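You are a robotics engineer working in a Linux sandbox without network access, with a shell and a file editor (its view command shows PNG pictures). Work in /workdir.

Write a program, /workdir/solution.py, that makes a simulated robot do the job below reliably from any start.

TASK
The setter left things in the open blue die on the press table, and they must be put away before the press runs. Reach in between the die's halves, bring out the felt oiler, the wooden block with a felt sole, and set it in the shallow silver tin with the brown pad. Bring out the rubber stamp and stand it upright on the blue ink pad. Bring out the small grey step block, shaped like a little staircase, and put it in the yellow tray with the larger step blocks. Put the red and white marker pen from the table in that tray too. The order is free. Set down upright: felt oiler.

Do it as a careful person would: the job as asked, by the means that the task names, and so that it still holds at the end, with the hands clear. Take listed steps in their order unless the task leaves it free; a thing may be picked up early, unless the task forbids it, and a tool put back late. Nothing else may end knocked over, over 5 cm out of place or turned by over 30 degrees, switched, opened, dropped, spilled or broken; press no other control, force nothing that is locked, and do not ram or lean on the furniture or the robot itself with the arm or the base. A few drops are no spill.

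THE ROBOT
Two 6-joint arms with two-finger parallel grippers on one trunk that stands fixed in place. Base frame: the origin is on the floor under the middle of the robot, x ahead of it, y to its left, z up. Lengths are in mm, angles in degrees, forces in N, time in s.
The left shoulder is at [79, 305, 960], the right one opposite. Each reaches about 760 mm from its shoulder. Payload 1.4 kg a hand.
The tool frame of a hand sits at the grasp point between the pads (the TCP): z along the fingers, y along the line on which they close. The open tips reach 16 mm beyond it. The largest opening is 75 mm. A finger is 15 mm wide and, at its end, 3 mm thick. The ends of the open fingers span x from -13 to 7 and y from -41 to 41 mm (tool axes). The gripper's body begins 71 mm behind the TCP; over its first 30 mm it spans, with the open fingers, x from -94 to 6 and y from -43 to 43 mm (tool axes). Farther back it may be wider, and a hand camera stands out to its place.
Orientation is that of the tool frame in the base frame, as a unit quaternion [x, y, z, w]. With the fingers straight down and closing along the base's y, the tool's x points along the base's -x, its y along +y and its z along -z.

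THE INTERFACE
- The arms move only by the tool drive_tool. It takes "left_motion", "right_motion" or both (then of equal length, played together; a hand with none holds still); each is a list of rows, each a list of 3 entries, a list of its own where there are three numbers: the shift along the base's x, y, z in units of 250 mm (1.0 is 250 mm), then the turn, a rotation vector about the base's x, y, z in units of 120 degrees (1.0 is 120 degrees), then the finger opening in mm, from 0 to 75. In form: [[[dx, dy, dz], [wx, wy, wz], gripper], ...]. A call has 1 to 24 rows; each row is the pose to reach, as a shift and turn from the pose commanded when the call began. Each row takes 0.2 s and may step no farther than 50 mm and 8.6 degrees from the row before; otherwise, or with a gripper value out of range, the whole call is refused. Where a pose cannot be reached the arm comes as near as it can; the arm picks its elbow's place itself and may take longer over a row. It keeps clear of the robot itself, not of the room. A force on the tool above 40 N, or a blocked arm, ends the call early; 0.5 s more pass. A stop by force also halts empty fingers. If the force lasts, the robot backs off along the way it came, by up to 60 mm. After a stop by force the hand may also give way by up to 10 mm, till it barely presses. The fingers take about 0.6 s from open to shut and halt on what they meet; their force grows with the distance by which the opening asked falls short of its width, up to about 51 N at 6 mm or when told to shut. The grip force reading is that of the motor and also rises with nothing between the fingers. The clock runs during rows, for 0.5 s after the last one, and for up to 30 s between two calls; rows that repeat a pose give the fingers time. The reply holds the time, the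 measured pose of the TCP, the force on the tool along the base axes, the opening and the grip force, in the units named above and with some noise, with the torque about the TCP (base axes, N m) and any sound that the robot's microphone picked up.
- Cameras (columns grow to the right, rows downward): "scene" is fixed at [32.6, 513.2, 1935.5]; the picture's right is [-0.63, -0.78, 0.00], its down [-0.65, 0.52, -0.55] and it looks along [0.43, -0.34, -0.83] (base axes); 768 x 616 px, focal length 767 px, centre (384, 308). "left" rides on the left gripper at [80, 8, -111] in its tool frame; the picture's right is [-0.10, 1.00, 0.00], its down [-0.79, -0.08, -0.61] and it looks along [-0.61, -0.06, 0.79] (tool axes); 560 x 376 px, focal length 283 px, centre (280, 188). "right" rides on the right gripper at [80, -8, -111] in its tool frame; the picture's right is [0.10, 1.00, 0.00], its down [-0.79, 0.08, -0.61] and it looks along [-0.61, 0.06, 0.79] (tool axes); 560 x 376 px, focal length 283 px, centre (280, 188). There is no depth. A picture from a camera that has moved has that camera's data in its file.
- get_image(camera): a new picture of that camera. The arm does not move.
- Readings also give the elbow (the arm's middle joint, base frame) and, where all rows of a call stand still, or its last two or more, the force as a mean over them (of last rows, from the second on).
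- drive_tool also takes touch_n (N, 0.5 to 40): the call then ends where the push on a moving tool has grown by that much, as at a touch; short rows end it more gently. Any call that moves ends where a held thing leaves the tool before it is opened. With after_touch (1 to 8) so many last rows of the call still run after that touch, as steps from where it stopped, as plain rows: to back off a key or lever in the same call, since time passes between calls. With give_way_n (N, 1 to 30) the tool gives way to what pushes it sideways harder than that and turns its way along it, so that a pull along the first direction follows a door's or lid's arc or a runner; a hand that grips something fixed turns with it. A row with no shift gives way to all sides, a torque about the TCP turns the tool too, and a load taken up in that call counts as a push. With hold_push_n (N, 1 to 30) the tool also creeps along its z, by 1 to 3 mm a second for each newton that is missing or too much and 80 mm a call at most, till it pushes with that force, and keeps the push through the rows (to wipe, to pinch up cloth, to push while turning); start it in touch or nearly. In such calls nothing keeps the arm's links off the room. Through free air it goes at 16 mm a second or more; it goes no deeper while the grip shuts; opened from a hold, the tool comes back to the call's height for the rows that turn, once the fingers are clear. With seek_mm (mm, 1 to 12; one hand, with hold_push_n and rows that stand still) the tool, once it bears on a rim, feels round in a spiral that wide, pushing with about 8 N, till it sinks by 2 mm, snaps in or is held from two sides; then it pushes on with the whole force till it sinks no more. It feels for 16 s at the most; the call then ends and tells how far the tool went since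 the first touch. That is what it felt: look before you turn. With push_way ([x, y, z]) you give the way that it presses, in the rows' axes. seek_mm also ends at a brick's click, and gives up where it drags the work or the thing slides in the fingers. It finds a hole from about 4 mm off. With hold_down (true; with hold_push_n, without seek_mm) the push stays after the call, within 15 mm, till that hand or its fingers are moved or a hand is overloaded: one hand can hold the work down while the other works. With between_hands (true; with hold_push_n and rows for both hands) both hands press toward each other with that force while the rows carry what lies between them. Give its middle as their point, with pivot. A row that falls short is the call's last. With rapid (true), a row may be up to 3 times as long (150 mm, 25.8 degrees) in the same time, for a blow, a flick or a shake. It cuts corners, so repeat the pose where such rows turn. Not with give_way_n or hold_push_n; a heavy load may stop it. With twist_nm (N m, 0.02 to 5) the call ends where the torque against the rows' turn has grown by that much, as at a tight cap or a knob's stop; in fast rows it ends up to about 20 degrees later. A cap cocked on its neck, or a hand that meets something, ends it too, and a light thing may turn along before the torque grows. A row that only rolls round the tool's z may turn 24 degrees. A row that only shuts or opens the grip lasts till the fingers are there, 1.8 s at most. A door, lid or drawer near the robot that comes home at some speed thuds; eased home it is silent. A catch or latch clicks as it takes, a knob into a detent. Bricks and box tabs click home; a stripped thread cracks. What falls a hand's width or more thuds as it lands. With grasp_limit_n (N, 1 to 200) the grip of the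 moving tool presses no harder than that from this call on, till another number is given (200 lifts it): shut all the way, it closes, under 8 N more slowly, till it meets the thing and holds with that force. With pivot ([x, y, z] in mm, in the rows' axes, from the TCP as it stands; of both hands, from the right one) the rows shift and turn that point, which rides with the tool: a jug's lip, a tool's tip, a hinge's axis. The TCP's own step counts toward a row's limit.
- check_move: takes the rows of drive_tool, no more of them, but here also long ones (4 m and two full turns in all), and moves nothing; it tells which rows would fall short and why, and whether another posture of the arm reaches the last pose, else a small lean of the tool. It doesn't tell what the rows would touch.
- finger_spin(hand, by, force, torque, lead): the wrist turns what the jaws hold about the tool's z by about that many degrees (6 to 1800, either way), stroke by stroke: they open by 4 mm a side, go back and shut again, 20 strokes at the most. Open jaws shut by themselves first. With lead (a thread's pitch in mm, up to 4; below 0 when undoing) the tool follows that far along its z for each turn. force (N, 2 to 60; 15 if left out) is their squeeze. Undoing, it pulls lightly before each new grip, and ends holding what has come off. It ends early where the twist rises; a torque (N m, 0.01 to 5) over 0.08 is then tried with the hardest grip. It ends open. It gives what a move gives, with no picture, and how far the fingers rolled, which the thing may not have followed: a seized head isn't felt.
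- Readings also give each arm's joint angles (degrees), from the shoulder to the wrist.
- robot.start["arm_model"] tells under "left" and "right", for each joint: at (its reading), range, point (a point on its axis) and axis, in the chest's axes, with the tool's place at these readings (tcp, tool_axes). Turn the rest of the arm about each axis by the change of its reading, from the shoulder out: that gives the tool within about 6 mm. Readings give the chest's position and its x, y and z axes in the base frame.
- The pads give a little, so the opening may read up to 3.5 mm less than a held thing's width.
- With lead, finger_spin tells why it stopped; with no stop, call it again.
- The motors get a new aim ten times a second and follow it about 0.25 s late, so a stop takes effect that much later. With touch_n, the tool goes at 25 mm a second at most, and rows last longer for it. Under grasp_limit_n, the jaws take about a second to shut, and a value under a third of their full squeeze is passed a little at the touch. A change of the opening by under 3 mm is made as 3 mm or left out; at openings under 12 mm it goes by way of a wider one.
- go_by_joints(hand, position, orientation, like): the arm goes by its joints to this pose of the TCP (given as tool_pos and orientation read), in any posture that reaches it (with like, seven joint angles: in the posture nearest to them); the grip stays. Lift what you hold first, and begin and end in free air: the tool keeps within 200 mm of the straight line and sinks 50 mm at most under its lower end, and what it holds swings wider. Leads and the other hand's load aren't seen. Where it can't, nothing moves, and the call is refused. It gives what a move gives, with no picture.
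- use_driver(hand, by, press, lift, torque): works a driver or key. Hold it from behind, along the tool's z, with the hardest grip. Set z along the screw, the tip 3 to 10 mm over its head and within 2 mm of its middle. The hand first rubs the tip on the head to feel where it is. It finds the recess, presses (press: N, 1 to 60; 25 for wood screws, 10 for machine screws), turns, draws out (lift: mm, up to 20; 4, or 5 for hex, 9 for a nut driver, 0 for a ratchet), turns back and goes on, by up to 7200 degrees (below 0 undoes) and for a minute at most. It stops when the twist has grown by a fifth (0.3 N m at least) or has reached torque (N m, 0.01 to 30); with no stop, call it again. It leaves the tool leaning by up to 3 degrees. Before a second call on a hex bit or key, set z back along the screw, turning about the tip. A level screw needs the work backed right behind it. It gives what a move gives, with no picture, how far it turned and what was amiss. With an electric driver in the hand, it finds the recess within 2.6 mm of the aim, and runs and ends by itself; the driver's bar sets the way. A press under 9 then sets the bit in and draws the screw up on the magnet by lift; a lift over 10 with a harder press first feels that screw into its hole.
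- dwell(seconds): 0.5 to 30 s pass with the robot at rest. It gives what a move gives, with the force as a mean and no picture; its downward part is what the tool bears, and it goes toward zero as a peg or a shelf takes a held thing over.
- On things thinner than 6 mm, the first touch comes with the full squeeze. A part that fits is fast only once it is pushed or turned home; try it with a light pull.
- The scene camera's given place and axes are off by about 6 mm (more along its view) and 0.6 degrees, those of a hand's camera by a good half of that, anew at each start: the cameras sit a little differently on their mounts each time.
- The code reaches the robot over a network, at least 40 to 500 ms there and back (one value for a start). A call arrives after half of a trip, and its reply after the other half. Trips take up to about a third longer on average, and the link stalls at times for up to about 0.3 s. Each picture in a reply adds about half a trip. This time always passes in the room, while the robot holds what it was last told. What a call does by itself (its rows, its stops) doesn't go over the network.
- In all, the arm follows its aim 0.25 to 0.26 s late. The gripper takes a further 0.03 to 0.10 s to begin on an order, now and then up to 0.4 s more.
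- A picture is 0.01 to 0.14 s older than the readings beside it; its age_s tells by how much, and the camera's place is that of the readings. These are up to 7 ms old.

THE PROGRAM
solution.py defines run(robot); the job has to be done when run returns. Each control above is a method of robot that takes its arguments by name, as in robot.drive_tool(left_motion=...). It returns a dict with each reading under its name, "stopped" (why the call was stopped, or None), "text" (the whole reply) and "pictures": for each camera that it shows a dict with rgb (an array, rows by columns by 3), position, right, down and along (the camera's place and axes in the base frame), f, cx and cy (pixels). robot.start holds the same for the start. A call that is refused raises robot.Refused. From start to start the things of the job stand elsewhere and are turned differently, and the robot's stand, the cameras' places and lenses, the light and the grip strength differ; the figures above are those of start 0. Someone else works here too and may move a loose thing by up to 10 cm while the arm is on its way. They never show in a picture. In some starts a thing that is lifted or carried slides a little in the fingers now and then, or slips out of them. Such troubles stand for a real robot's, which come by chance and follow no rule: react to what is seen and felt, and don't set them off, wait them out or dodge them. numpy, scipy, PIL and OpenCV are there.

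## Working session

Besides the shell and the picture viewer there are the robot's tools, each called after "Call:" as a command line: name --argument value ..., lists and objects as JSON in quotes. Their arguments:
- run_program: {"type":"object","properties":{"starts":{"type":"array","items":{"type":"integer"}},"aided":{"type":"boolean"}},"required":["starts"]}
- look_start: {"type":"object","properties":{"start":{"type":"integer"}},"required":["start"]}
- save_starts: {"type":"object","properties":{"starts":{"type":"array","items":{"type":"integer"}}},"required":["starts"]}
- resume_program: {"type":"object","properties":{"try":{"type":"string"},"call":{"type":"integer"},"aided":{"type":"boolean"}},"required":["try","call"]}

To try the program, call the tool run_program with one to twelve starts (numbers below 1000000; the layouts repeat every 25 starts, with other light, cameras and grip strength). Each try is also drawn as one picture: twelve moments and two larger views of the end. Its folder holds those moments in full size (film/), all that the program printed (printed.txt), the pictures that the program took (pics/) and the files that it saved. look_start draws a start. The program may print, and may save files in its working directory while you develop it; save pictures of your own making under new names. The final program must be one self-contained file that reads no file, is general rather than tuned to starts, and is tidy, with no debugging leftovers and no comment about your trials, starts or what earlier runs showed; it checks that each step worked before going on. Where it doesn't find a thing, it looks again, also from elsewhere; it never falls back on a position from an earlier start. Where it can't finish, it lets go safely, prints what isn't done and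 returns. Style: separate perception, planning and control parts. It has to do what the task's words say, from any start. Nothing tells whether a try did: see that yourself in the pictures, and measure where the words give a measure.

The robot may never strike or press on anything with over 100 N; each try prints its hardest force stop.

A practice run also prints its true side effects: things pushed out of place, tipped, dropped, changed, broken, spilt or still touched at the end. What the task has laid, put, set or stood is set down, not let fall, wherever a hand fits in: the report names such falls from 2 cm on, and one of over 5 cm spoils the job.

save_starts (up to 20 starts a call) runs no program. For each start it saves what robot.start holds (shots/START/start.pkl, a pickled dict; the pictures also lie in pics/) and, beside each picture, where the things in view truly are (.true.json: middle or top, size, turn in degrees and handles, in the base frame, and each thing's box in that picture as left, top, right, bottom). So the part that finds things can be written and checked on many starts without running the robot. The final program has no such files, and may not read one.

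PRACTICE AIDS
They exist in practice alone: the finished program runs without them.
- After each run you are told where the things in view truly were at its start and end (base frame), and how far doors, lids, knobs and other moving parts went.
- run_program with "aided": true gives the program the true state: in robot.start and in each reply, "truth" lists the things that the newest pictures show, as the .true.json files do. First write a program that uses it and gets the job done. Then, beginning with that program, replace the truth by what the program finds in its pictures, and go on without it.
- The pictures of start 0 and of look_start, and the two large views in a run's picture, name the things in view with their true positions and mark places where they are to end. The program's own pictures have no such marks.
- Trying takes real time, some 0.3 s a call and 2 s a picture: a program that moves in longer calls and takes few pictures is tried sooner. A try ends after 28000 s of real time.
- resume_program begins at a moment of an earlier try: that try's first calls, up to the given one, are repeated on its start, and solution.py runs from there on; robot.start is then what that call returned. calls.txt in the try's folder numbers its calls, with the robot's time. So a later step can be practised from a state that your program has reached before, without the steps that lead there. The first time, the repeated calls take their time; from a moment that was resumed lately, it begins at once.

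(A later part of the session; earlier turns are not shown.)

View /workdir/dev/a.png

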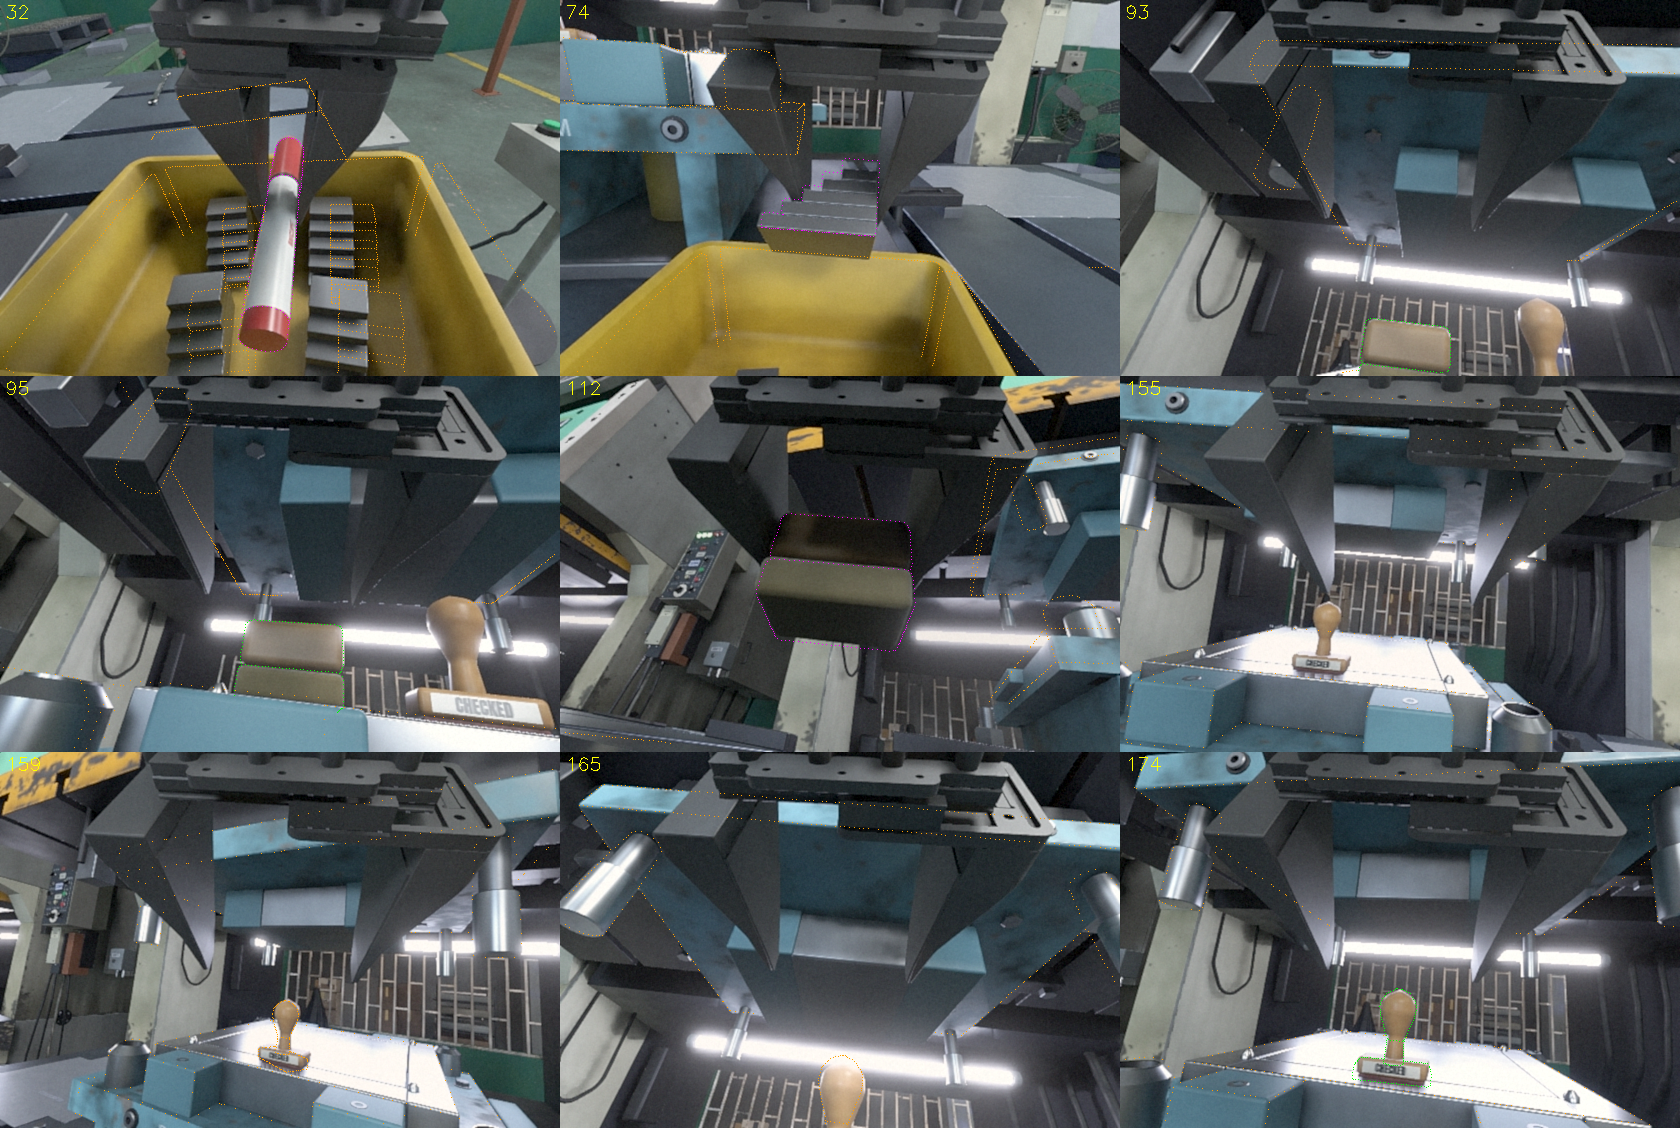

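```bash
cd /workdir; wc -l src/*; cat src/00_head.py src/10_geometry.py src/20_models.py
```

```text
   11 src/00_head.py
  245 src/10_geometry.py
  192 src/20_models.py
   76 src/30_kinematics.py
  296 src/40_perception.py
  138 src/45_search.py
  196 src/47_eyes.py
  265 src/50_planning.py
  161 src/60_control.py
  350 src/70_task.py
 1930 total
import contextlib
import heapq
import itertools
from collections import namedtuple

import cv2
import numpy as np
from scipy.linalg import block_diag
from scipy.spatial import ConvexHull
from scipy.spatial.transform import Rotation

# ----------------------------------------------------------------------------
# Geometry: poses, convex solids and the bodies made of them (mm, degrees)
# ----------------------------------------------------------------------------

AHEAD, LEFT, UP = np.eye(3)
LAYERS = ("edge cosine", "edge sine", "tan", "yellow", "red", "blue", "teal",
          "grey", "white", "black", "plain")


def turn(vector):
    """The rotation matrix of a rotation vector."""
    return cv2.Rodrigues(np.radians(np.asarray(vector, float)))[0]


def turn_vector(matrix):
    """The rotation vector of a rotation matrix."""
    return np.degrees(Rotation.from_matrix(np.array(matrix)).as_rotvec())


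def turns(axis, angles):
    """The rotation matrices for many angles about one axis."""
    cross = np.cross(np.eye(3), axis)
    angles = np.radians(angles)[..., None, None]
    return np.eye(3) + np.sin(angles) * cross + (1 - np.cos(angles)) * (cross @ cross)


def angle_about(axis, start, end):
    """The turn about the axis that brings the direction start to end."""
    flat = (start * end).sum(-1) - (start @ axis) * (end @ axis)
    return np.degrees(np.arctan2(np.cross(start, end) @ axis, flat))


def rotated(matrices, vectors):
    return (matrices @ vectors[..., None])[..., 0]


def about_z(angle):
    return turns(UP, angle)


def unit(vector):
    return vector / np.maximum(np.linalg.norm(vector, axis=-1, keepdims=True), 1e-9)


def heading(vector):
    return float(np.degrees(np.arctan2(vector[1], vector[0])))


def wrapped(angle, period=360.0):
    return (angle + period / 2) % period - period / 2


def ramp(value, low, high):
    return np.clip((value - low) / (high - low), 0, 1)


def grid(*axes):
    """All combinations of the given values, one in each row."""
    return np.stack(np.meshgrid(*axes, indexing="ij"), -1).reshape(-1, len(axes)).astype(float)


class Pose:
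    """A place p and an orientation R, or whole arrays of them."""

    def __init__(self, p=(0, 0, 0), R=np.eye(3)):
        p, R = np.asarray(p, float), np.asarray(R, float)
        many = np.broadcast_shapes(p.shape[:-1], R.shape[:-2])
        self.p, self.R = np.broadcast_to(p, many + (3,)), np.broadcast_to(R, many + (3, 3))

    @staticmethod
    def joined(poses):
        return Pose(np.vstack([pose.p.reshape(-1, 3) for pose in poses]),
                    np.vstack([pose.R.reshape(-1, 3, 3) for pose in poses]))

    def __len__(self):
        return len(self.p)

    def __getitem__(self, index):
        return Pose(self.p[index], self.R[index])

    def __matmul__(self, other):
        return Pose(self.p + rotated(self.R, other.p), self.R @ other.R)

    def inverse(self):
        back = self.R.swapaxes(-1, -2)
        return Pose(-rotated(back, self.p), back)

    def outward(self, points):
        points = np.asarray(points, float)
        if points.ndim == 1:
            return rotated(self.R, points) + self.p
        return points @ self.R.swapaxes(-1, -2) + self.p[..., None, :]

    def inward(self, points):
        return (np.asarray(points, float) - self.p) @ self.R

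    def shifted(self, shift):
        return Pose(self.p + shift, self.R)

    def offset(self, other):
        """The shift and the turn that lead from this pose to the other."""
        return other.p - self.p, turn_vector(other.R @ self.R.T)

    def apart(self, other):
        """The distance and the angle between this pose and the other."""
        return tuple(np.linalg.norm(part, axis=-1) for part in self.offset(other))


class Solid:
    """A convex part with the name of its paint (None: it is not looked for)."""

    def __init__(self, points, paint=None, creases=False):
        points = np.asarray(points, float)
        hull = ConvexHull(points)
        self.points, self.paint, self.creases = points[hull.vertices], paint, creases
        self.low, self.high = points.min(0), points.max(0)
        self.middle = (self.low + self.high) / 2
        self.radius = np.linalg.norm(self.points - self.middle, axis=1).max()
        self.planes = np.unique(hull.equations.round(5), axis=0)
        ends, sides = [], []
        for face, (corners, neighbours) in enumerate(zip(hull.simplices, hull.neighbors)):
            for k, other in enumerate(neighbours):
                pair = hull.equations[[face, other], :3]
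                if other > face and pair[0] @ pair[1] < 0.9999:
                    ends.append(points[np.delete(corners, k)])
                    sides.append(pair)
        self.edge_ends, self.edge_sides = np.array(ends), np.array(sides)

    def distance(self, points):
        """A lower bound of the distance from the solid; below 0 inside it."""
        return (points @ self.planes[:, :3].T + self.planes[:, 3]).max(-1)

    def entry(self, eye, points, swell=0.0):
        """The share of the way from the eye to each point at which the solid is met."""
        start = self.planes[:, :3] @ eye + self.planes[:, 3] - swell
        rate = (points - eye) @ self.planes[:, :3].T
        rate[np.abs(rate) < 1e-9] = 1e-9
        share = -start / rate
        enter = np.where(rate < 0, share, 0.0).max(1).clip(0)
        leave = np.where(rate > 0, share, np.inf).min(1)
        return np.where(enter < leave, enter, np.inf)


def box(x, y, z, paint=None, bevel=0.0, creases=False):
    """A box between the given limits, with rounded edges if bevel is given."""
    low, high = np.sort(np.array([x, y, z], float), axis=1).T
    signs = grid((-1, 1), (-1, 1), (-1, 1))
    corners = (low + high) / 2 + signs * ((high - low) / 2 - bevel)
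    if bevel:
        ways = unit(grid((0, 1), (0, 1), (0, 1))[1:])
        corners = (corners[:, None] + bevel * signs[:, None] * ways).reshape(-1, 3)
    return Solid(corners, paint, creases)


def lathe(profile, paint=None, at=(0, 0, 0), axis=2, sides=16):
    """A solid of revolution from (place along the axis, radius) pairs."""
    angles = np.arange(sides) * 2 * np.pi / sides
    points = np.array([(r * np.cos(a), r * np.sin(a), h) for h, r in profile for a in angles])
    return Solid(np.roll(points, (axis + 1) % 3, axis=1) + at, paint)


def walls(foot, top, height, thickness, paint, corner):
    """The four walls of an open box; foot and top are its outer half sizes."""
    solids = []
    for axis, sign in itertools.product((0, 1), (-1, 1)):
        points = []
        for half, z in ((foot, height[0]), (top, height[1])):
            for inset, end in itertools.product((0, thickness), (-1, 1)):
                point = [0, 0, z]
                point[axis] = sign * (half[axis] - inset)
                point[1 - axis] = end * (half[1 - axis] - corner)
                points.append(point)
        solids.append(Solid(points, paint))
    return solids


class Shape:
    """A rigid set of solids, with points spread along the edges of the painted ones."""

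    def __init__(self, name, solids, spacing=2.0):
        self.name, self.solids = name, solids
        self.corners = np.vstack([solid.points for solid in solids])
        self.middle = (self.corners.min(0) + self.corners.max(0)) / 2
        self.radius = np.linalg.norm(self.corners - self.middle, axis=1).max()
        marks = []
        for solid in (solid for solid in solids if solid.paint):
            for (start, end), sides in zip(solid.edge_ends, solid.edge_sides):
                count = max(1, round(np.linalg.norm(end - start) / spacing))
                marks += [(start + (k + 0.5) / count * (end - start), unit(end - start), sides,
                           solid.middle, LAYERS.index(solid.paint), solid.creases) for k in range(count)]
        if marks:
            columns = [np.array(column) for column in zip(*marks)]
            kept = ~(columns[5] & self._seams(columns[0], columns[2]))
            self.points, self.tangents, self.sides, self.cores, self.layers, self.creases = (
                column[kept] for column in columns)

    def _seams(self, points, sides):
        """Which points of edges lie where two solids meet flush."""
        def inside(first, second):
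            probes = points + first * sides[:, 0] + second * sides[:, 1]
            return np.any([solid.distance(probes) < 0 for solid in self.solids], axis=0)

        return (inside(0.4, -0.4) | inside(-0.4, 0.4)) & ~inside(0.4, 0.4)


class Body:
    """A shape at a pose."""

    def __init__(self, shape, pose):
        self.shape, self.pose = shape, pose

    @property
    def middle(self):
        return self.pose.outward(self.shape.middle)

    @property
    def corners(self):
        return self.pose.outward(self.shape.corners)

    @property
    def cores(self):
        return self.pose.outward([solid.middle for solid in self.shape.solids])

    def distance(self, points, beyond=60.0):
        """How far each point is from the body, up to the given limit."""
        points = self.pose.inward(points)
        gaps = np.full(len(points), beyond)
        low, high = points.min(0) - beyond, points.max(0) + beyond
        for solid in self.shape.solids:
            if (solid.low < high).all() and (solid.high > low).all():
                gaps = np.minimum(gaps, solid.distance(points))
        return gaps

    def entry(self, eye, points, swell=0.0):
        """The share of the way from the eye to each point at which the body is met."""
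        eye, points = self.pose.inward(eye), self.pose.inward(points)
        ways = unit(points - eye)
        shares = np.full(len(points), np.inf)
        for solid in self.shape.solids:
            offset = solid.middle - eye
            near = offset @ offset - (ways @ offset) ** 2 < (solid.radius + 2 * abs(swell)) ** 2
            if near.any():
                shares[near] = np.minimum(shares[near], solid.entry(eye, points[near], swell))
        return shares


# ----------------------------------------------------------------------------
# Models: the shapes of the press, the loose things and the hand
# ----------------------------------------------------------------------------

TABLE_HEIGHT = 900.0
TABLE_EDGE = -303.0
DIE_HEIGHT = 210.0
SLOTS = (-780, -592, -404, -214, 152, 340, 528, 716)
SLOT_WIDTH = 28.0
FULL_OPENING = 75.0


def press_shape():
    """The press; its origin is on the table, under the front face of the die."""
    solids = [
        box((TABLE_EDGE, 700), (-1100, 1100), (-600, 0)),
        box((TABLE_EDGE, TABLE_EDGE + 0.5), (-800, 800), (-0.5, 0), "plain"),
        box((TABLE_EDGE - 35, TABLE_EDGE), (-1100, 1100), (-600, -60)),
        box((-12, 480), (-360, 300), (0, 20)),
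        box((5, 455), (-178, 210), (20, 120)),
        box((0, 460), (-250, 250), (120, 159), "teal", creases=True),
        box((55, 404), (-183, 183), (159, DIE_HEIGHT), "plain", creases=True),
        box((108, 360), (-138, 138), (386, 448)),
        box((0, 460), (-250, 250), (448, 486), "teal", creases=True),
        box((-72, 600), (-600, 600), (486, 1000)),
        box((-5, 60), (280, 465), (0, 75)),
    ]
    solids += [box((TABLE_EDGE + 2, -15), (y - SLOT_WIDTH / 2, y + SLOT_WIDTH / 2), (-1, 0.2),
                   "black") for y in SLOTS]
    for side in (-1, 1):
        solids += [
            box((5, 56), (side * 67, side * 140), (159, 208.3), "teal", creases=True),
            lathe([(159, 26), (198, 26), (210, 17)], "plain", (35, side * 207, 0)),
            lathe([(349, 16.4), (400, 16.4), (448, 14)], "plain", (35, side * 207, 0)),
            box((81, 92), (side * 143, side * 153), (210, 220)),
        ]
    return Shape("press", solids, spacing=4.0)


def stand_shape():
    """The robot's own base plate and its camera pole."""
    return Shape("stand", [box((-120, 150), (-430, 430), (800, 893)),
                           box((-160, 10), (-50, 50), (893, 1600))])


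def hand_shape(gap, mirror):
    """What the hand's camera sees of its gripper; mirror is 1 on the left, -1 on the right."""
    solids = [box((-94, 6), (-46, 46), (-101, -70)),
              box((-4, 6), (mirror * (gap / 2 - 36), mirror * (gap / 2 + 24)), (-72, -63))]
    tip = [(6, 0, 16), (6, 2, 15), (-1, 0, 16), (-1, 2, 15)]
    knee = [(9, 0, -12), (6, 8, -12), (-21, 0, -12), (-21, 8, -12)]
    root = [(15, 0, -66), (6, 25, -50), (6, 25, -66), (-58, 0, -66), (-58, 25, -66)]
    solids += [Solid((np.array(part) + (0, gap / 2, 0)) * (1, side, 1))
               for side in (-1, 1) for part in (tip + knee, knee + root)]
    return Shape("hand", solids)


# the edges of the open left gripper that its camera sees
FINGER_LINES = np.array([
    [(-3.6, -36.5, 11.7), (-44.2, -36.5, -46.0)], [(-4.6, 36.3, 12.6), (-40.2, 37.5, -31.1)],
    [(6.5, -40.0, 14.4), (5.2, -46.1, -12.4)], [(5.6, 40.1, 13.8), (5.6, 44.1, -8.9)],
    [(5.3, -46.9, -14.3), (5.8, -61.0, -49.0)], [(5.4, 45.1, -12.4), (5.9, 58.3, -45.0)],
    [(5.1, -37.7, 9.5), (5.2, -42.4, -60.4)], [(5.3, 38.9, 9.6), (5.4, 40.9, -60.4)],
    [(5.6, -63.0, -61.2), (-12.0, -59.8, -67.7)], [(5.8, 6.5, -63.5), (5.5, 26.3, -63.3)],
])


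def hand_balls(gap):
    """Balls (x, y, z, radius) that fill the hand and its camera, in the tool frame."""
    rows = ((14, 2, -3), (5, 2.5, -12), (-5, 3.5, -24), (-17, 5, -38),
            (-30, 7, -52), (-44, 10, -70), (-59, 12, -82))
    balls = [(x, side * (gap / 2 + r), z, r) for z, r, far in rows for side in (-1, 1)
             for x in np.linspace(7 - r, far, 2 + int(-far / 22))]
    balls += [(x, y, -90, 21) for x in (-14, -44, -74) for y in (-26, 0, 26)]
    balls += [(-44, 0, z, 31) for z in (-125, -165)]
    balls += [(x, 0, -120, 12) for x in (0, 20, 40, 60)]
    return np.array(balls + [(88, side * 8, -122, 22) for side in (-1, 1)], float)


def stairs(length, height):
    tread, rise = length / 6, height / 5
    return [box((k * tread - length / 2, length / 2), (-16, 16), (k * rise, (k + 1) * rise),
                "grey", creases=True) for k in range(5)]


def pinches(point, axis, step=5.0):
    """Tool poses at a point that close along the axis, from all the way round."""
    axis = unit(np.array(axis, float))
    ahead = unit(np.cross(axis, np.cross(-UP, axis)))
    first = np.array([np.c_[np.cross(way, ahead), way, ahead] for way in (axis, -axis)])
    return Pose.joined([Pose(point, turns(axis, np.arange(0, 360, step)) @ R) for R in first])


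def low_pinches(along, lean, radius, opening):
    """Grips across a rod that lies along x, with the lower fingertip just on the table."""
    poses = pinches((along, 0, radius), turns(AHEAD, lean)[1])
    poses = poses[poses.R[:, 2, 2] < -0.75]
    tips = hand_balls(opening)[:8]
    sunk = (tips[:, 3] - poses.outward(tips[:, :3])[..., 2]).max(1) + 1
    return poses.shifted((sunk / poses.R[:, 2, 2])[:, None] * poses.R[..., 2])


class Kind(Shape):
    """A loose thing: its shape, the ways it can lie and the ways it can be gripped.

    key is the paint, if any, that gives its first solid away. soles are the directions that
    can point down, each with the turn after which the thing looks the same again.
    grips are tool poses, each set with the width there and a cost; play is how much
    wider the fingers open to take it.
    """

    def __init__(self, name, solids, key, soles, grips=(), play=36.0, squeeze=40.0):
        super().__init__(name, solids)
        self.key, self.play, self.squeeze = key, play, squeeze
        self.rests = [(self.resting_on(sole), period) for sole, period in soles]
        skin = np.vstack([self.corners, self.points])
        self.skin = skin[np.unique(skin // 9, axis=0, return_index=True)[1]]
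        if grips:
            grips = [(poses[self.fitting(poses, width)], width, cost) for poses, width, cost in grips]
            self.grips = Pose.joined([grip[0] for grip in grips])
            self.widths, self.grip_costs = (
                np.concatenate([[grip[k]] * len(grip[0]) for grip in grips]) for k in (1, 2))

    def opening(self, width):
        return min(FULL_OPENING, width + self.play)

    def fitting(self, poses, width):
        """Which tool poses keep the open hand clear of the thing itself."""
        balls = hand_balls(self.opening(width))
        gaps = Body(self, Pose()).distance(poses.outward(balls[:, :3]).reshape(-1, 3))
        return (gaps.reshape(len(poses), -1) - balls[:, 3]).min(1) > 3

    def resting_on(self, sole):
        """The pose in which the thing lies on the origin with that direction down."""
        sole = unit(np.array(sole, float))
        axis = unit(np.cross(sole, -UP)) if abs(sole[2]) < 1 else AHEAD
        R = turns(axis, np.degrees(np.arccos(-sole[2])))
        return Pose([*-(R @ self.middle)[:2], -(self.corners @ R[2]).min()], R)


DOWN = (0, 0, -1)
PRESS = press_shape()
STAND = Body(stand_shape(), Pose())
OILER = Kind(
    "felt oiler",
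    [box((-30, 30), (-22.5, 22.5), (0, 18.3), "tan", 3),
     box((-30, 30), (-22.5, 22.5), (18.3, 46), "tan", 4)],
    "tan", [(DOWN, 180), ((0, 1, 0), 360), ((1, 0, 0), 360), ((0, 0, 1), 180)],
    [(pinches((0, 0, 30), (1, 0, 0)), 60, 2), (pinches((0, 0, 30), (0, 1, 0)), 45, 0)])
STAMP = Kind(
    "rubber stamp",
    [box((-31, 31), (-16, 16), (4, 16), "tan", 2),
     box((-29, 29), (-14, 14), (0, 4)),
     lathe([(16, 8.4), (35, 7.4)], "tan"),
     lathe([(35, 7.4), (55, 15), (62, 16.3), (68, 15), (74, 10.5), (78, 3)], "tan")],
    "tan", [(DOWN, 180), ((0, 1, 0), 360), ((1, 0, 0.31), 360)],
    [(pinches((0, 0, 58), about_z(angle)[0]), 32, 0) for angle in range(0, 180, 15)])
BLOCK = Kind(
    "small step block", stairs(51, 34), None,
    [(DOWN, 360), ((0, 1, 0), 360), ((0, -1, 0), 360), ((1, 0, 0), 360), ((-0.8, 0, 1), 360)],
    [(pinches((8.5, across, 22), (1, 0, 0), 3), 34, 3 + abs(across) / 3) for across in (-7, 0, 7)]
    + [(pinches((8, 0, 18), (0, 1, 0)), 32, 0)], squeeze=200.0)
PEN = Kind(
    "marker pen",
    [lathe([(20, 10), (64, 10), (67.5, 8)], "red", (0, 0, 9), axis=0),
     lathe([(-60, 9), (20, 9)], "white", (0, 0, 9), axis=0),
     lathe([(-67.5, 8.5), (-60, 8.5)], "red", (0, 0, 9), axis=0)],
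    "red", [(DOWN, 360)],
    [(low_pinches(along, lean, 9, 38), 18, (lean / 10) ** 2 + abs(along) / 10)
     for lean in range(-30, 31, 5) for along in (-30, -15, 0, 15, 30)],
    play=20.0, squeeze=30.0)
TIN = Kind(
    "oil tin",
    [box((-56.4, 56.4), (-40.8, 40.8), (0, 10.5), "tan"),
     *walls((60, 45), (60, 45), (0, 16), 2, "plain", 8)],
    "tan", [(DOWN, 180)])
INK_PAD = Kind(
    "ink pad",
    [box((-48, 48), (-29, 29), (13, 14), "blue"),
     box((-55, 55), (-36, 36), (0, 13), "plain"),
     box((-55, 55), (37, 108), (0, 9), "plain")],
    "blue", [(DOWN, 360)])
TRAY = Kind(
    "yellow tray",
    [box((-76, 76), (-106, 106), (0, 4)),
     *walls((77, 107), (80, 110), (0, 75), 4, "yellow", 10)],
    "yellow", [(DOWN, 180)])
LARGE_BLOCK = Kind("large step block", stairs(60, 40), "grey", [(DOWN, 360)])
CARRIED = (PEN, BLOCK, OILER, STAMP)
LOOSE = (TRAY, INK_PAD, TIN, PEN, OILER, STAMP, BLOCK)
```

```bash
cd /workdir; cat src/30_kinematics.py src/40_perception.py
```

```text
# ----------------------------------------------------------------------------
# Kinematics of one arm
# ----------------------------------------------------------------------------

JOINTS = [0, 1, 3, 4, 5, 6]


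class Linkage:
    """An arm with an upright first joint, three parallel ones and a two-joint wrist."""

    def __init__(self, model, chest):
        self.zero = np.array(model["at"])[JOINTS]
        self.low, self.high = np.array(model["range"])[JOINTS].T
        self.points = chest.outward(np.array(model["point"])[JOINTS])
        self.axes = unit(np.array(model["axis"])[JOINTS] @ chest.R.T)
        tool_axes = Rotation.from_matrix(np.array(model["tool_axes"]).T).as_matrix()
        self.tool = chest @ Pose(model["tcp"], tool_axes)
        self.wrist = self.points[4] + self.axes[4] * ((self.points[5] - self.points[4]) @ self.axes[4])

    def links(self, joints):
        """How each link has moved from where it is at the model's readings."""
        motions, motion = [], Pose()
        for k, (point, axis) in enumerate(zip(self.points, self.axes)):
            R = turns(axis, joints[..., k] - self.zero[k])
            motion = motion @ Pose(point - R @ point, R)
            motions.append(motion)
        return motions

    def forward(self, joints):
        return self.links(joints)[-1] @ self.tool

    def balls(self, joints, hand):
        """The middles and radii of balls that fill the arm, with those of its hand."""
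        _, shoulder, elbow, knuckle, motor, _ = self.points
        parts = [(1, np.linspace(shoulder, elbow, 6), 42), (2, np.linspace(elbow, knuckle, 6), 42),
                 (3, [motor + k * unit(motor - self.wrist) for k in (8, 40)], 35),
                 (5, self.tool.outward(hand[:, :3]), hand[:, 3])]
        links = self.links(joints)
        return (np.concatenate([links[k].outward(middles) for k, middles, _ in parts], axis=-2),
                np.concatenate([np.broadcast_to(radii, len(middles)) for _, middles, radii in parts]))

    def twists(self, joints, point):
        """The shift of a point of the tool, and its turn, for a degree of each joint."""
        links = self.links(joints)
        axes = np.array([link.R @ axis for link, axis in zip(links, self.axes)])
        origins = np.array([link.outward(origin) for link, origin in zip(links, self.points)])
        return np.c_[np.radians(np.cross(axes, point - origins)), axes]

    def inverse(self, poses):
        """The joint angles for tool poses, elbow up; NaN where they are out of reach."""
        base, shoulder, elbow, knuckle = self.points[:4]
        upright, hinge, _, _, swing, roll = self.axes
        motion = poses @ self.tool.inverse()
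        wrist = motion.outward(self.wrist) - base
        first = angle_about(upright, self.wrist - base, wrist)
        undo = turns(upright, -first)
        R, wrist = undo @ motion.R, rotated(undo, wrist) + base

        along, across = hinge @ roll, hinge @ np.cross(swing, roll)
        aside = (R @ roll) @ hinge / np.hypot(along, across)
        fifth = np.degrees(np.arcsin(aside.clip(-1, 1)) * np.sign(across) - np.arctan(along / across))
        pitch = angle_about(hinge, turns(swing, fifth) @ roll, R @ roll)
        sixth = angle_about(roll, hinge @ R, turns(swing, -fifth) @ hinge)

        span = wrist - turns(hinge, pitch) @ (self.wrist - knuckle) - shoulder
        upper, fore = elbow - shoulder, knuckle - elbow
        cosine = ((span ** 2).sum(-1) - upper @ upper - fore @ fore) / (
            2 * np.linalg.norm(upper) * np.linalg.norm(fore))
        bend = np.degrees(np.arccos(np.where(np.abs(cosine) < 1, cosine, np.nan)))
        third = bend - angle_about(hinge, upper, fore)
        second = angle_about(hinge, upper + turns(hinge, third) @ fore, span)
        change = np.stack([first, second, third, pitch - second - third, fifth, sixth], -1)
        middle = (self.low + self.high) / 2
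        return middle + wrapped(self.zero + change - middle)


# ----------------------------------------------------------------------------
# Perception: laying the models' outlines over the pictures
# ----------------------------------------------------------------------------

# hue, the saturations over which the paint fades in and out, and its width
HUES = {
    "tan": (70, (0.10, 0.22), (0.62, 0.80), 0.08),
    "yellow": (80, (0.42, 0.65), (3, 4), 0.18),
    "red": (32, (0.20, 0.40), (3, 4), 0.15),
    "blue": (246, (0.18, 0.33), (3, 4), 0.08),
    "teal": (217, (0.08, 0.20), (0.45, 0.60), 0.07),
}
CHROMA = np.float32([[1, -1, 0], [1, 1, -2]]).T / np.float32([2, 6]) ** 0.5
BLURS = (6.0, 3.0, 1.5)


def blurred(image, sigma):
    return cv2.GaussianBlur(image, (0, 0), sigma)


class Guess:
    """A pose with the ways in which it may be off.

    Each twist is a shift and a turn; value tells how much of each is applied.
    """

    def __init__(self, pose, twists=(), covariance=()):
        self.start, self.twists = pose, np.reshape(twists, (-1, 6))
        self.covariance = np.reshape(covariance, (len(self.twists),) * 2)
        self.value = np.zeros(len(self.twists))

    @staticmethod
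    def around(pose, spreads, axes=np.eye(3)):
        """Free along and about the given axes, by the six spreads that are not 0."""
        spreads = np.array(spreads, float)
        free = spreads > 0
        return Guess(pose, np.kron(np.eye(2), axes.T)[free], np.diag(spreads[free] ** 2))

    @property
    def pose(self):
        twist = self.value @ self.twists
        return Pose(self.start.p + twist[:3], turn(twist[3:]) @ self.start.R)

    def motion(self, points):
        """How the points move with each freedom: points by 3 by freedoms."""
        arms = np.radians(points - self.pose.p)[:, None]
        return (self.twists[:, :3] + np.cross(self.twists[:, 3:], arms)).swapaxes(1, 2)


class Picture:
    """An image with its camera, its edges and a likelihood map for each paint."""

    def __init__(self, shot):
        self.f, self.centre = shot["f"], np.array([shot["cx"], shot["cy"]]) - 0.5
        self.size = np.array(shot["rgb"].shape[1::-1])
        self.camera = Pose(shot["position"], np.array([shot[k] for k in ("right", "down", "along")]).T)
        self.blind = np.zeros(self.size[::-1], np.uint8)
        logs = blurred(np.log(shot["rgb"].astype(np.float32) + 8), 0.7)
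        light, chroma = logs.mean(2), logs @ CHROMA
        some = chroma[::4, ::4].reshape(-1, 2)
        chroma -= np.median(some[np.argsort((some ** 2).sum(1))[:len(some) // 2]], axis=0)
        self.tones = np.dstack([light, 1.5 * chroma])
        self.layers = self._layers(light, blurred(chroma, 0.8))
        self._soft = {}

    def _layers(self, light, chroma):
        dx, dy = (cv2.Sobel(self.tones, -1, *order, scale=1 / 8) for order in ((1, 0), (0, 1)))
        xx, yy, xy = (dx * dx).sum(2), (dy * dy).sum(2), (dx * dy).sum(2)
        self.grain = max(0.012, 1.5 * np.median(xx + yy) ** 0.5)
        power = xx + yy + self.grain ** 2
        layers = [(xx - yy) / power, 2 * xy / power]
        for hue, rise, fall, width in HUES.values():
            along, off = np.moveaxis(chroma @ about_z(hue)[:2, :2].astype(np.float32), 2, 0)
            layers.append(ramp(along, *rise) * (1 - ramp(along, *fall))
                          * np.exp(-0.5 * (off / width) ** 2))
        grey = 1 - ramp(np.linalg.norm(chroma, axis=2), 0.2, 0.45)
        small = cv2.resize(light, None, fx=0.125, fy=0.125, interpolation=cv2.INTER_AREA)
        lighter = light - cv2.resize(blurred(small, 4), tuple(self.size))
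        layers += [grey * (1 - ramp(light, 5.35, 5.5)), grey * ramp(lighter, 0.15, 0.5),
                   ramp(-lighter, 0.2, 0.7), 0 * grey]
        return np.array(layers, np.float32)

    def project(self, points):
        local = self.camera.inward(points)
        return self.centre + self.f * local[..., :2] / np.maximum(local[..., 2:], 1e-3)

    def depth(self, points):
        return self.camera.inward(points)[..., 2]

    def ray(self, pixel):
        return self.camera.R @ np.r_[(np.asarray(pixel) - self.centre) / self.f, 1]

    def shows(self, points):
        """Which points lie in the picture, outside the part that the robot covers."""
        pixels = self.project(points)
        inside = ((pixels > 3) & (pixels < self.size - 4)).all(-1) & (self.depth(points) > 30)
        column, row = pixels[inside].round().astype(int).T
        inside[inside] = self.blind[row, column] == 0
        return inside

    def cover(self, points, margin):
        """Ignore the part of the picture that the hull of the points covers."""
        hull = cv2.convexHull(self.project(points).clip(-3000, 3000).astype(np.int32))
        cv2.fillConvexPoly(self.blind, hull, 1)
        cv2.polylines(self.blind, [hull], True, 1, 2 * margin + 1)
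        self._soft = {}

    def read(self, layers, pixels, blur=0.0):
        """The values of the given layers at the pixels; 0 beyond the picture."""
        if blur not in self._soft:
            soft = self.layers * (self.blind == 0)
            soft = np.array([blurred(layer, blur) for layer in soft]) if blur else soft
            self._soft[blur] = np.pad(soft, ((0, 0), (1, 1), (1, 1))).ravel()
        width, height = self.size + 2
        column = (pixels[..., 0] + 1.5).clip(0, width - 1).astype(np.int32)
        row = (pixels[..., 1] + 1.5).clip(0, height - 1).astype(np.int32)
        return self._soft[blur][(layers * height + row) * width + column]

    def hidden(self, points, bodies):
        hidden = np.zeros(len(points), bool)
        for body in bodies:
            rest = np.flatnonzero(~hidden)
            hidden[rest] = body.entry(self.camera.p, points[rest], -0.35) < 1
        return hidden


class Outline:
    """Points on the visible edges of a shape, in its own frame.

    cores are points on the inner side of the edges, rim tells the silhouette from
    the creases, and share is the part of the whole outline that is in view.
    """

    def __init__(self, guess, points, tangents, cores, paints, rim, share=1.0):
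        self.guess, self.points, self.tangents, self.cores = guess, points, tangents, cores
        self.paints, self.rim, self.share = paints, rim, share

    def __len__(self):
        return len(self.points)

    @staticmethod
    def of_shape(picture, shape, guess, screens=(), most=300):
        pose = guess.pose
        facing = (shape.sides * (pose.inward(picture.camera.p) - shape.points)[:, None]).sum(2) > 0
        rim = facing[:, 0] != facing[:, 1]
        chosen = np.flatnonzero(rim | (shape.creases & facing.all(1)))
        points = pose.outward(shape.points[chosen])
        own = ~picture.hidden(points, [Body(shape, pose)])
        chosen, points = chosen[own], points[own]
        seen = picture.shows(points)
        seen[seen] = ~picture.hidden(points[seen] + 3 * UP, screens)
        chosen, pixels = chosen[seen], picture.project(points[seen])
        for cell in (2, 3, 4, 6, 8, 12, 16):
            kept = np.unique((pixels // cell) @ (1, 4096), return_index=True)[1]
            if len(kept) <= most:
                break
        chosen = chosen[kept]
        return Outline(guess, shape.points[chosen], shape.tangents[chosen], shape.cores[chosen],
                       shape.layers[chosen], rim[chosen], seen.mean() if len(seen) else 0.0)

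    @staticmethod
    def of_lines(lines, count=20):
        shares = np.linspace(0, 1, count)[:, None, None]
        points = (lines[:, 0] + shares * (lines[:, 1] - lines[:, 0])).reshape(-1, 3)
        tangents = np.tile(unit(lines[:, 1] - lines[:, 0]), (count, 1))
        return Outline(Guess(Pose()), points, tangents, points,
                       np.full(len(points), LAYERS.index("plain")), np.zeros(len(points), bool))

    def drawn(self, picture):
        """The points in the room, their pixels, the outward normals and the cores' pixels."""
        pose = self.guess.pose
        points = pose.outward(self.points)
        pixels, cores = picture.project(points), picture.project(pose.outward(self.cores))
        normals = unit(picture.project(points + self.tangents @ pose.R.T) - pixels)[:, ::-1] * (-1, 1)
        normals[((pixels - cores) * normals).sum(1) < 0] *= -1
        return points, pixels, normals, cores

    def probes(self, picture, blur):
        """Where to read which layer, and with what weight, to tell how well it lies."""
        _, pixels, normals, cores = self.drawn(picture)
        room = ((pixels - cores) * normals).sum(1, keepdims=True)
        inside = pixels - normals * np.minimum(1 + blur, room)
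        nx, ny = normals.T
        zero = np.zeros(len(self), int)
        return (np.array([zero, zero + 1, self.paints, self.paints, self.paints]),
                np.array([pixels, pixels, inside, (pixels + cores) / 2, pixels + normals * (1 + blur)]),
                np.array([nx * nx - ny * ny, 2 * nx * ny, zero + 0.4, zero + 0.3, self.rim * -0.6]))

    def quality(self, picture):
        """From 0 to 1: how much of the outline lies on edges and around the right paint."""
        if len(self) < 12:
            return 0.0
        layers, pixels, weights = self.probes(picture, 1.5)
        normals = self.drawn(picture)[2]
        edges = np.max([(picture.read(layers[:2], pixels[:2] + step * normals) * weights[:2]).sum(0)
                        for step in (-0.8, 0, 0.8)], axis=0).clip(0)
        painted = self.paints != LAYERS.index("plain")
        paint = picture.read(layers[2:4], pixels[2:4]).mean(0)[painted].mean() if painted.any() else 1
        return float(np.average(edges, weights=1.0 + self.rim) * (0.2 + 0.8 * ramp(paint, 0, 0.7)))


class Fit:
    """Moves a camera and some outlines, each within its freedoms, onto a picture's edges."""

    def __init__(self, picture, camera, outlines):
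        self.picture, self.camera = picture, camera
        self.outlines = [outline for outline in outlines if len(outline)]
        self.guesses = [camera] + [outline.guess for outline in self.outlines]
        self.ends = np.cumsum([len(guess.value) for guess in self.guesses])
        self.prior = np.linalg.inv(block_diag(*[guess.covariance for guess in self.guesses]))

    @property
    def value(self):
        return np.concatenate([guess.value for guess in self.guesses])

    @value.setter
    def value(self, value):
        for guess, part in zip(self.guesses, np.split(value, self.ends[:-1])):
            guess.value = part
        self.picture.camera = self.camera.pose

    def _linearised(self):
        """Pixels, normals, pixels per mm, and how the pixels move with the freedoms."""
        picture, parts = self.picture, []
        for k, outline in enumerate(self.outlines):
            points, pixels, normals, _ = outline.drawn(picture)
            motion = np.zeros((len(points), 3, self.ends[-1]))
            motion[..., :self.ends[0]] = -self.camera.motion(points)
            motion[..., self.ends[k]:self.ends[k + 1]] = outline.guess.motion(points)
            scale, axes = picture.f / picture.depth(points), picture.camera.R.T
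            lens = axes[:2] - ((pixels - picture.centre) / picture.f)[..., None] * axes[2]
            parts.append((pixels, normals, scale, scale[:, None, None] * lens @ motion))
        return [np.concatenate(column) for column in zip(*parts)]

    def coarse(self, blurs=BLURS, most=4000):
        """Scatter trial poses over the blurred picture and keep the best; gives its score."""
        random = np.random.default_rng(0)
        start = self.value
        _, normals, _, slopes = self._linearised()
        across = (normals[..., None] * slopes).sum(1)
        sharpness = across.T @ across / len(across)
        best, earlier = start[None], self.prior
        for blur in blurs:
            layers, pixels, weights = (np.concatenate(column, axis=1) for column in zip(
                *[outline.probes(self.picture, blur) for outline in self.outlines]))
            later = self.prior + sharpness / blur ** 2
            for information in (earlier, later):
                cells = np.sqrt(np.linalg.det(later) / np.linalg.det(information))
                count = int(np.clip(12 * cells, most / 16, most))
                noise = random.normal(size=(count, len(start))) @ np.linalg.inv(
                    np.linalg.cholesky(information))
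                trials = np.vstack([best, best[np.arange(count) % len(best)] + noise])
                moves = np.float32(slopes @ (trials - start).T).transpose(2, 0, 1)
                read = self.picture.read(layers, np.float32(pixels) + moves[:, None], blur)
                scores = (read * np.float32(weights)).sum((1, 2)) / len(normals)
                scores -= 0.002 * ((trials @ self.prior) * trials).sum(1)
                best = trials[np.argsort(-scores)[:8]]
            earlier = later
        self.value = best[0]
        return scores.max()

    def _edges(self, pixels, normals, reach):
        """The likeliest edge across each outline point, and how clear it is."""
        picture, steps = self.picture, np.arange(-reach - 1, reach + 1.01, 0.5)
        line = pixels[:, None] + steps[:, None] * normals[:, None]
        tones = np.mean([cv2.remap(picture.tones, np.float32(line + side * normals[:, None, ::-1] * (-1, 1)),
                                   None, cv2.INTER_LINEAR, borderMode=cv2.BORDER_REPLICATE)
                         for side in (-1.5, 0, 1.5)], axis=0)
        slope = np.linalg.norm(tones[:, 2:] - tones[:, :-2], axis=2)
        before, peak, after = slope[:, :-2], slope[:, 1:-1], slope[:, 2:]
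        steps, line = steps[2:-2], line[:, 2:-2]
        paints, rim = (np.concatenate([getattr(outline, name) for outline in self.outlines])[:, None]
                       for name in ("paints", "rim"))
        border = (picture.read(paints, line - 2 * normals[:, None])
                  - picture.read(paints, line + 2 * normals[:, None])).clip(0) * rim
        clarity = (peak >= np.maximum(before, after)) * peak / (peak + 3 * picture.grain) * (1 + 2 * border)
        at = np.arange(len(pixels)), (clarity * np.exp(-(steps / reach) ** 2)).argmax(1)
        bend = np.minimum(before[at] - 2 * peak[at] + after[at], -1e-6)
        offsets = steps[at[1]] + (0.25 * (before[at] - after[at]) / bend).clip(-0.5, 0.5)
        return pixels + offsets[:, None] * normals, clarity[at]

    def fine(self, reaches=(5, 4, 3, 2)):
        """Pull the outlines onto the nearest edges; gives the covariance that is left."""
        for reach in reaches:
            edges, clarity = self._edges(*self._linearised()[:2], reach)
            for _ in range(2):
                pixels, normals, scale, slopes = self._linearised()
                misses = ((edges - pixels) * normals).sum(1)
                across = (normals[..., None] * slopes).sum(1)
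                weights = clarity / (1 + (3 * misses / reach) ** 2) / (4 + 2 * scale ** 2)
                information = self.prior + across.T @ (across * weights[:, None])
                self.value = self.value + np.linalg.solve(
                    information, across.T @ (weights * misses) - self.prior @ self.value)
        return np.linalg.inv(information)
```

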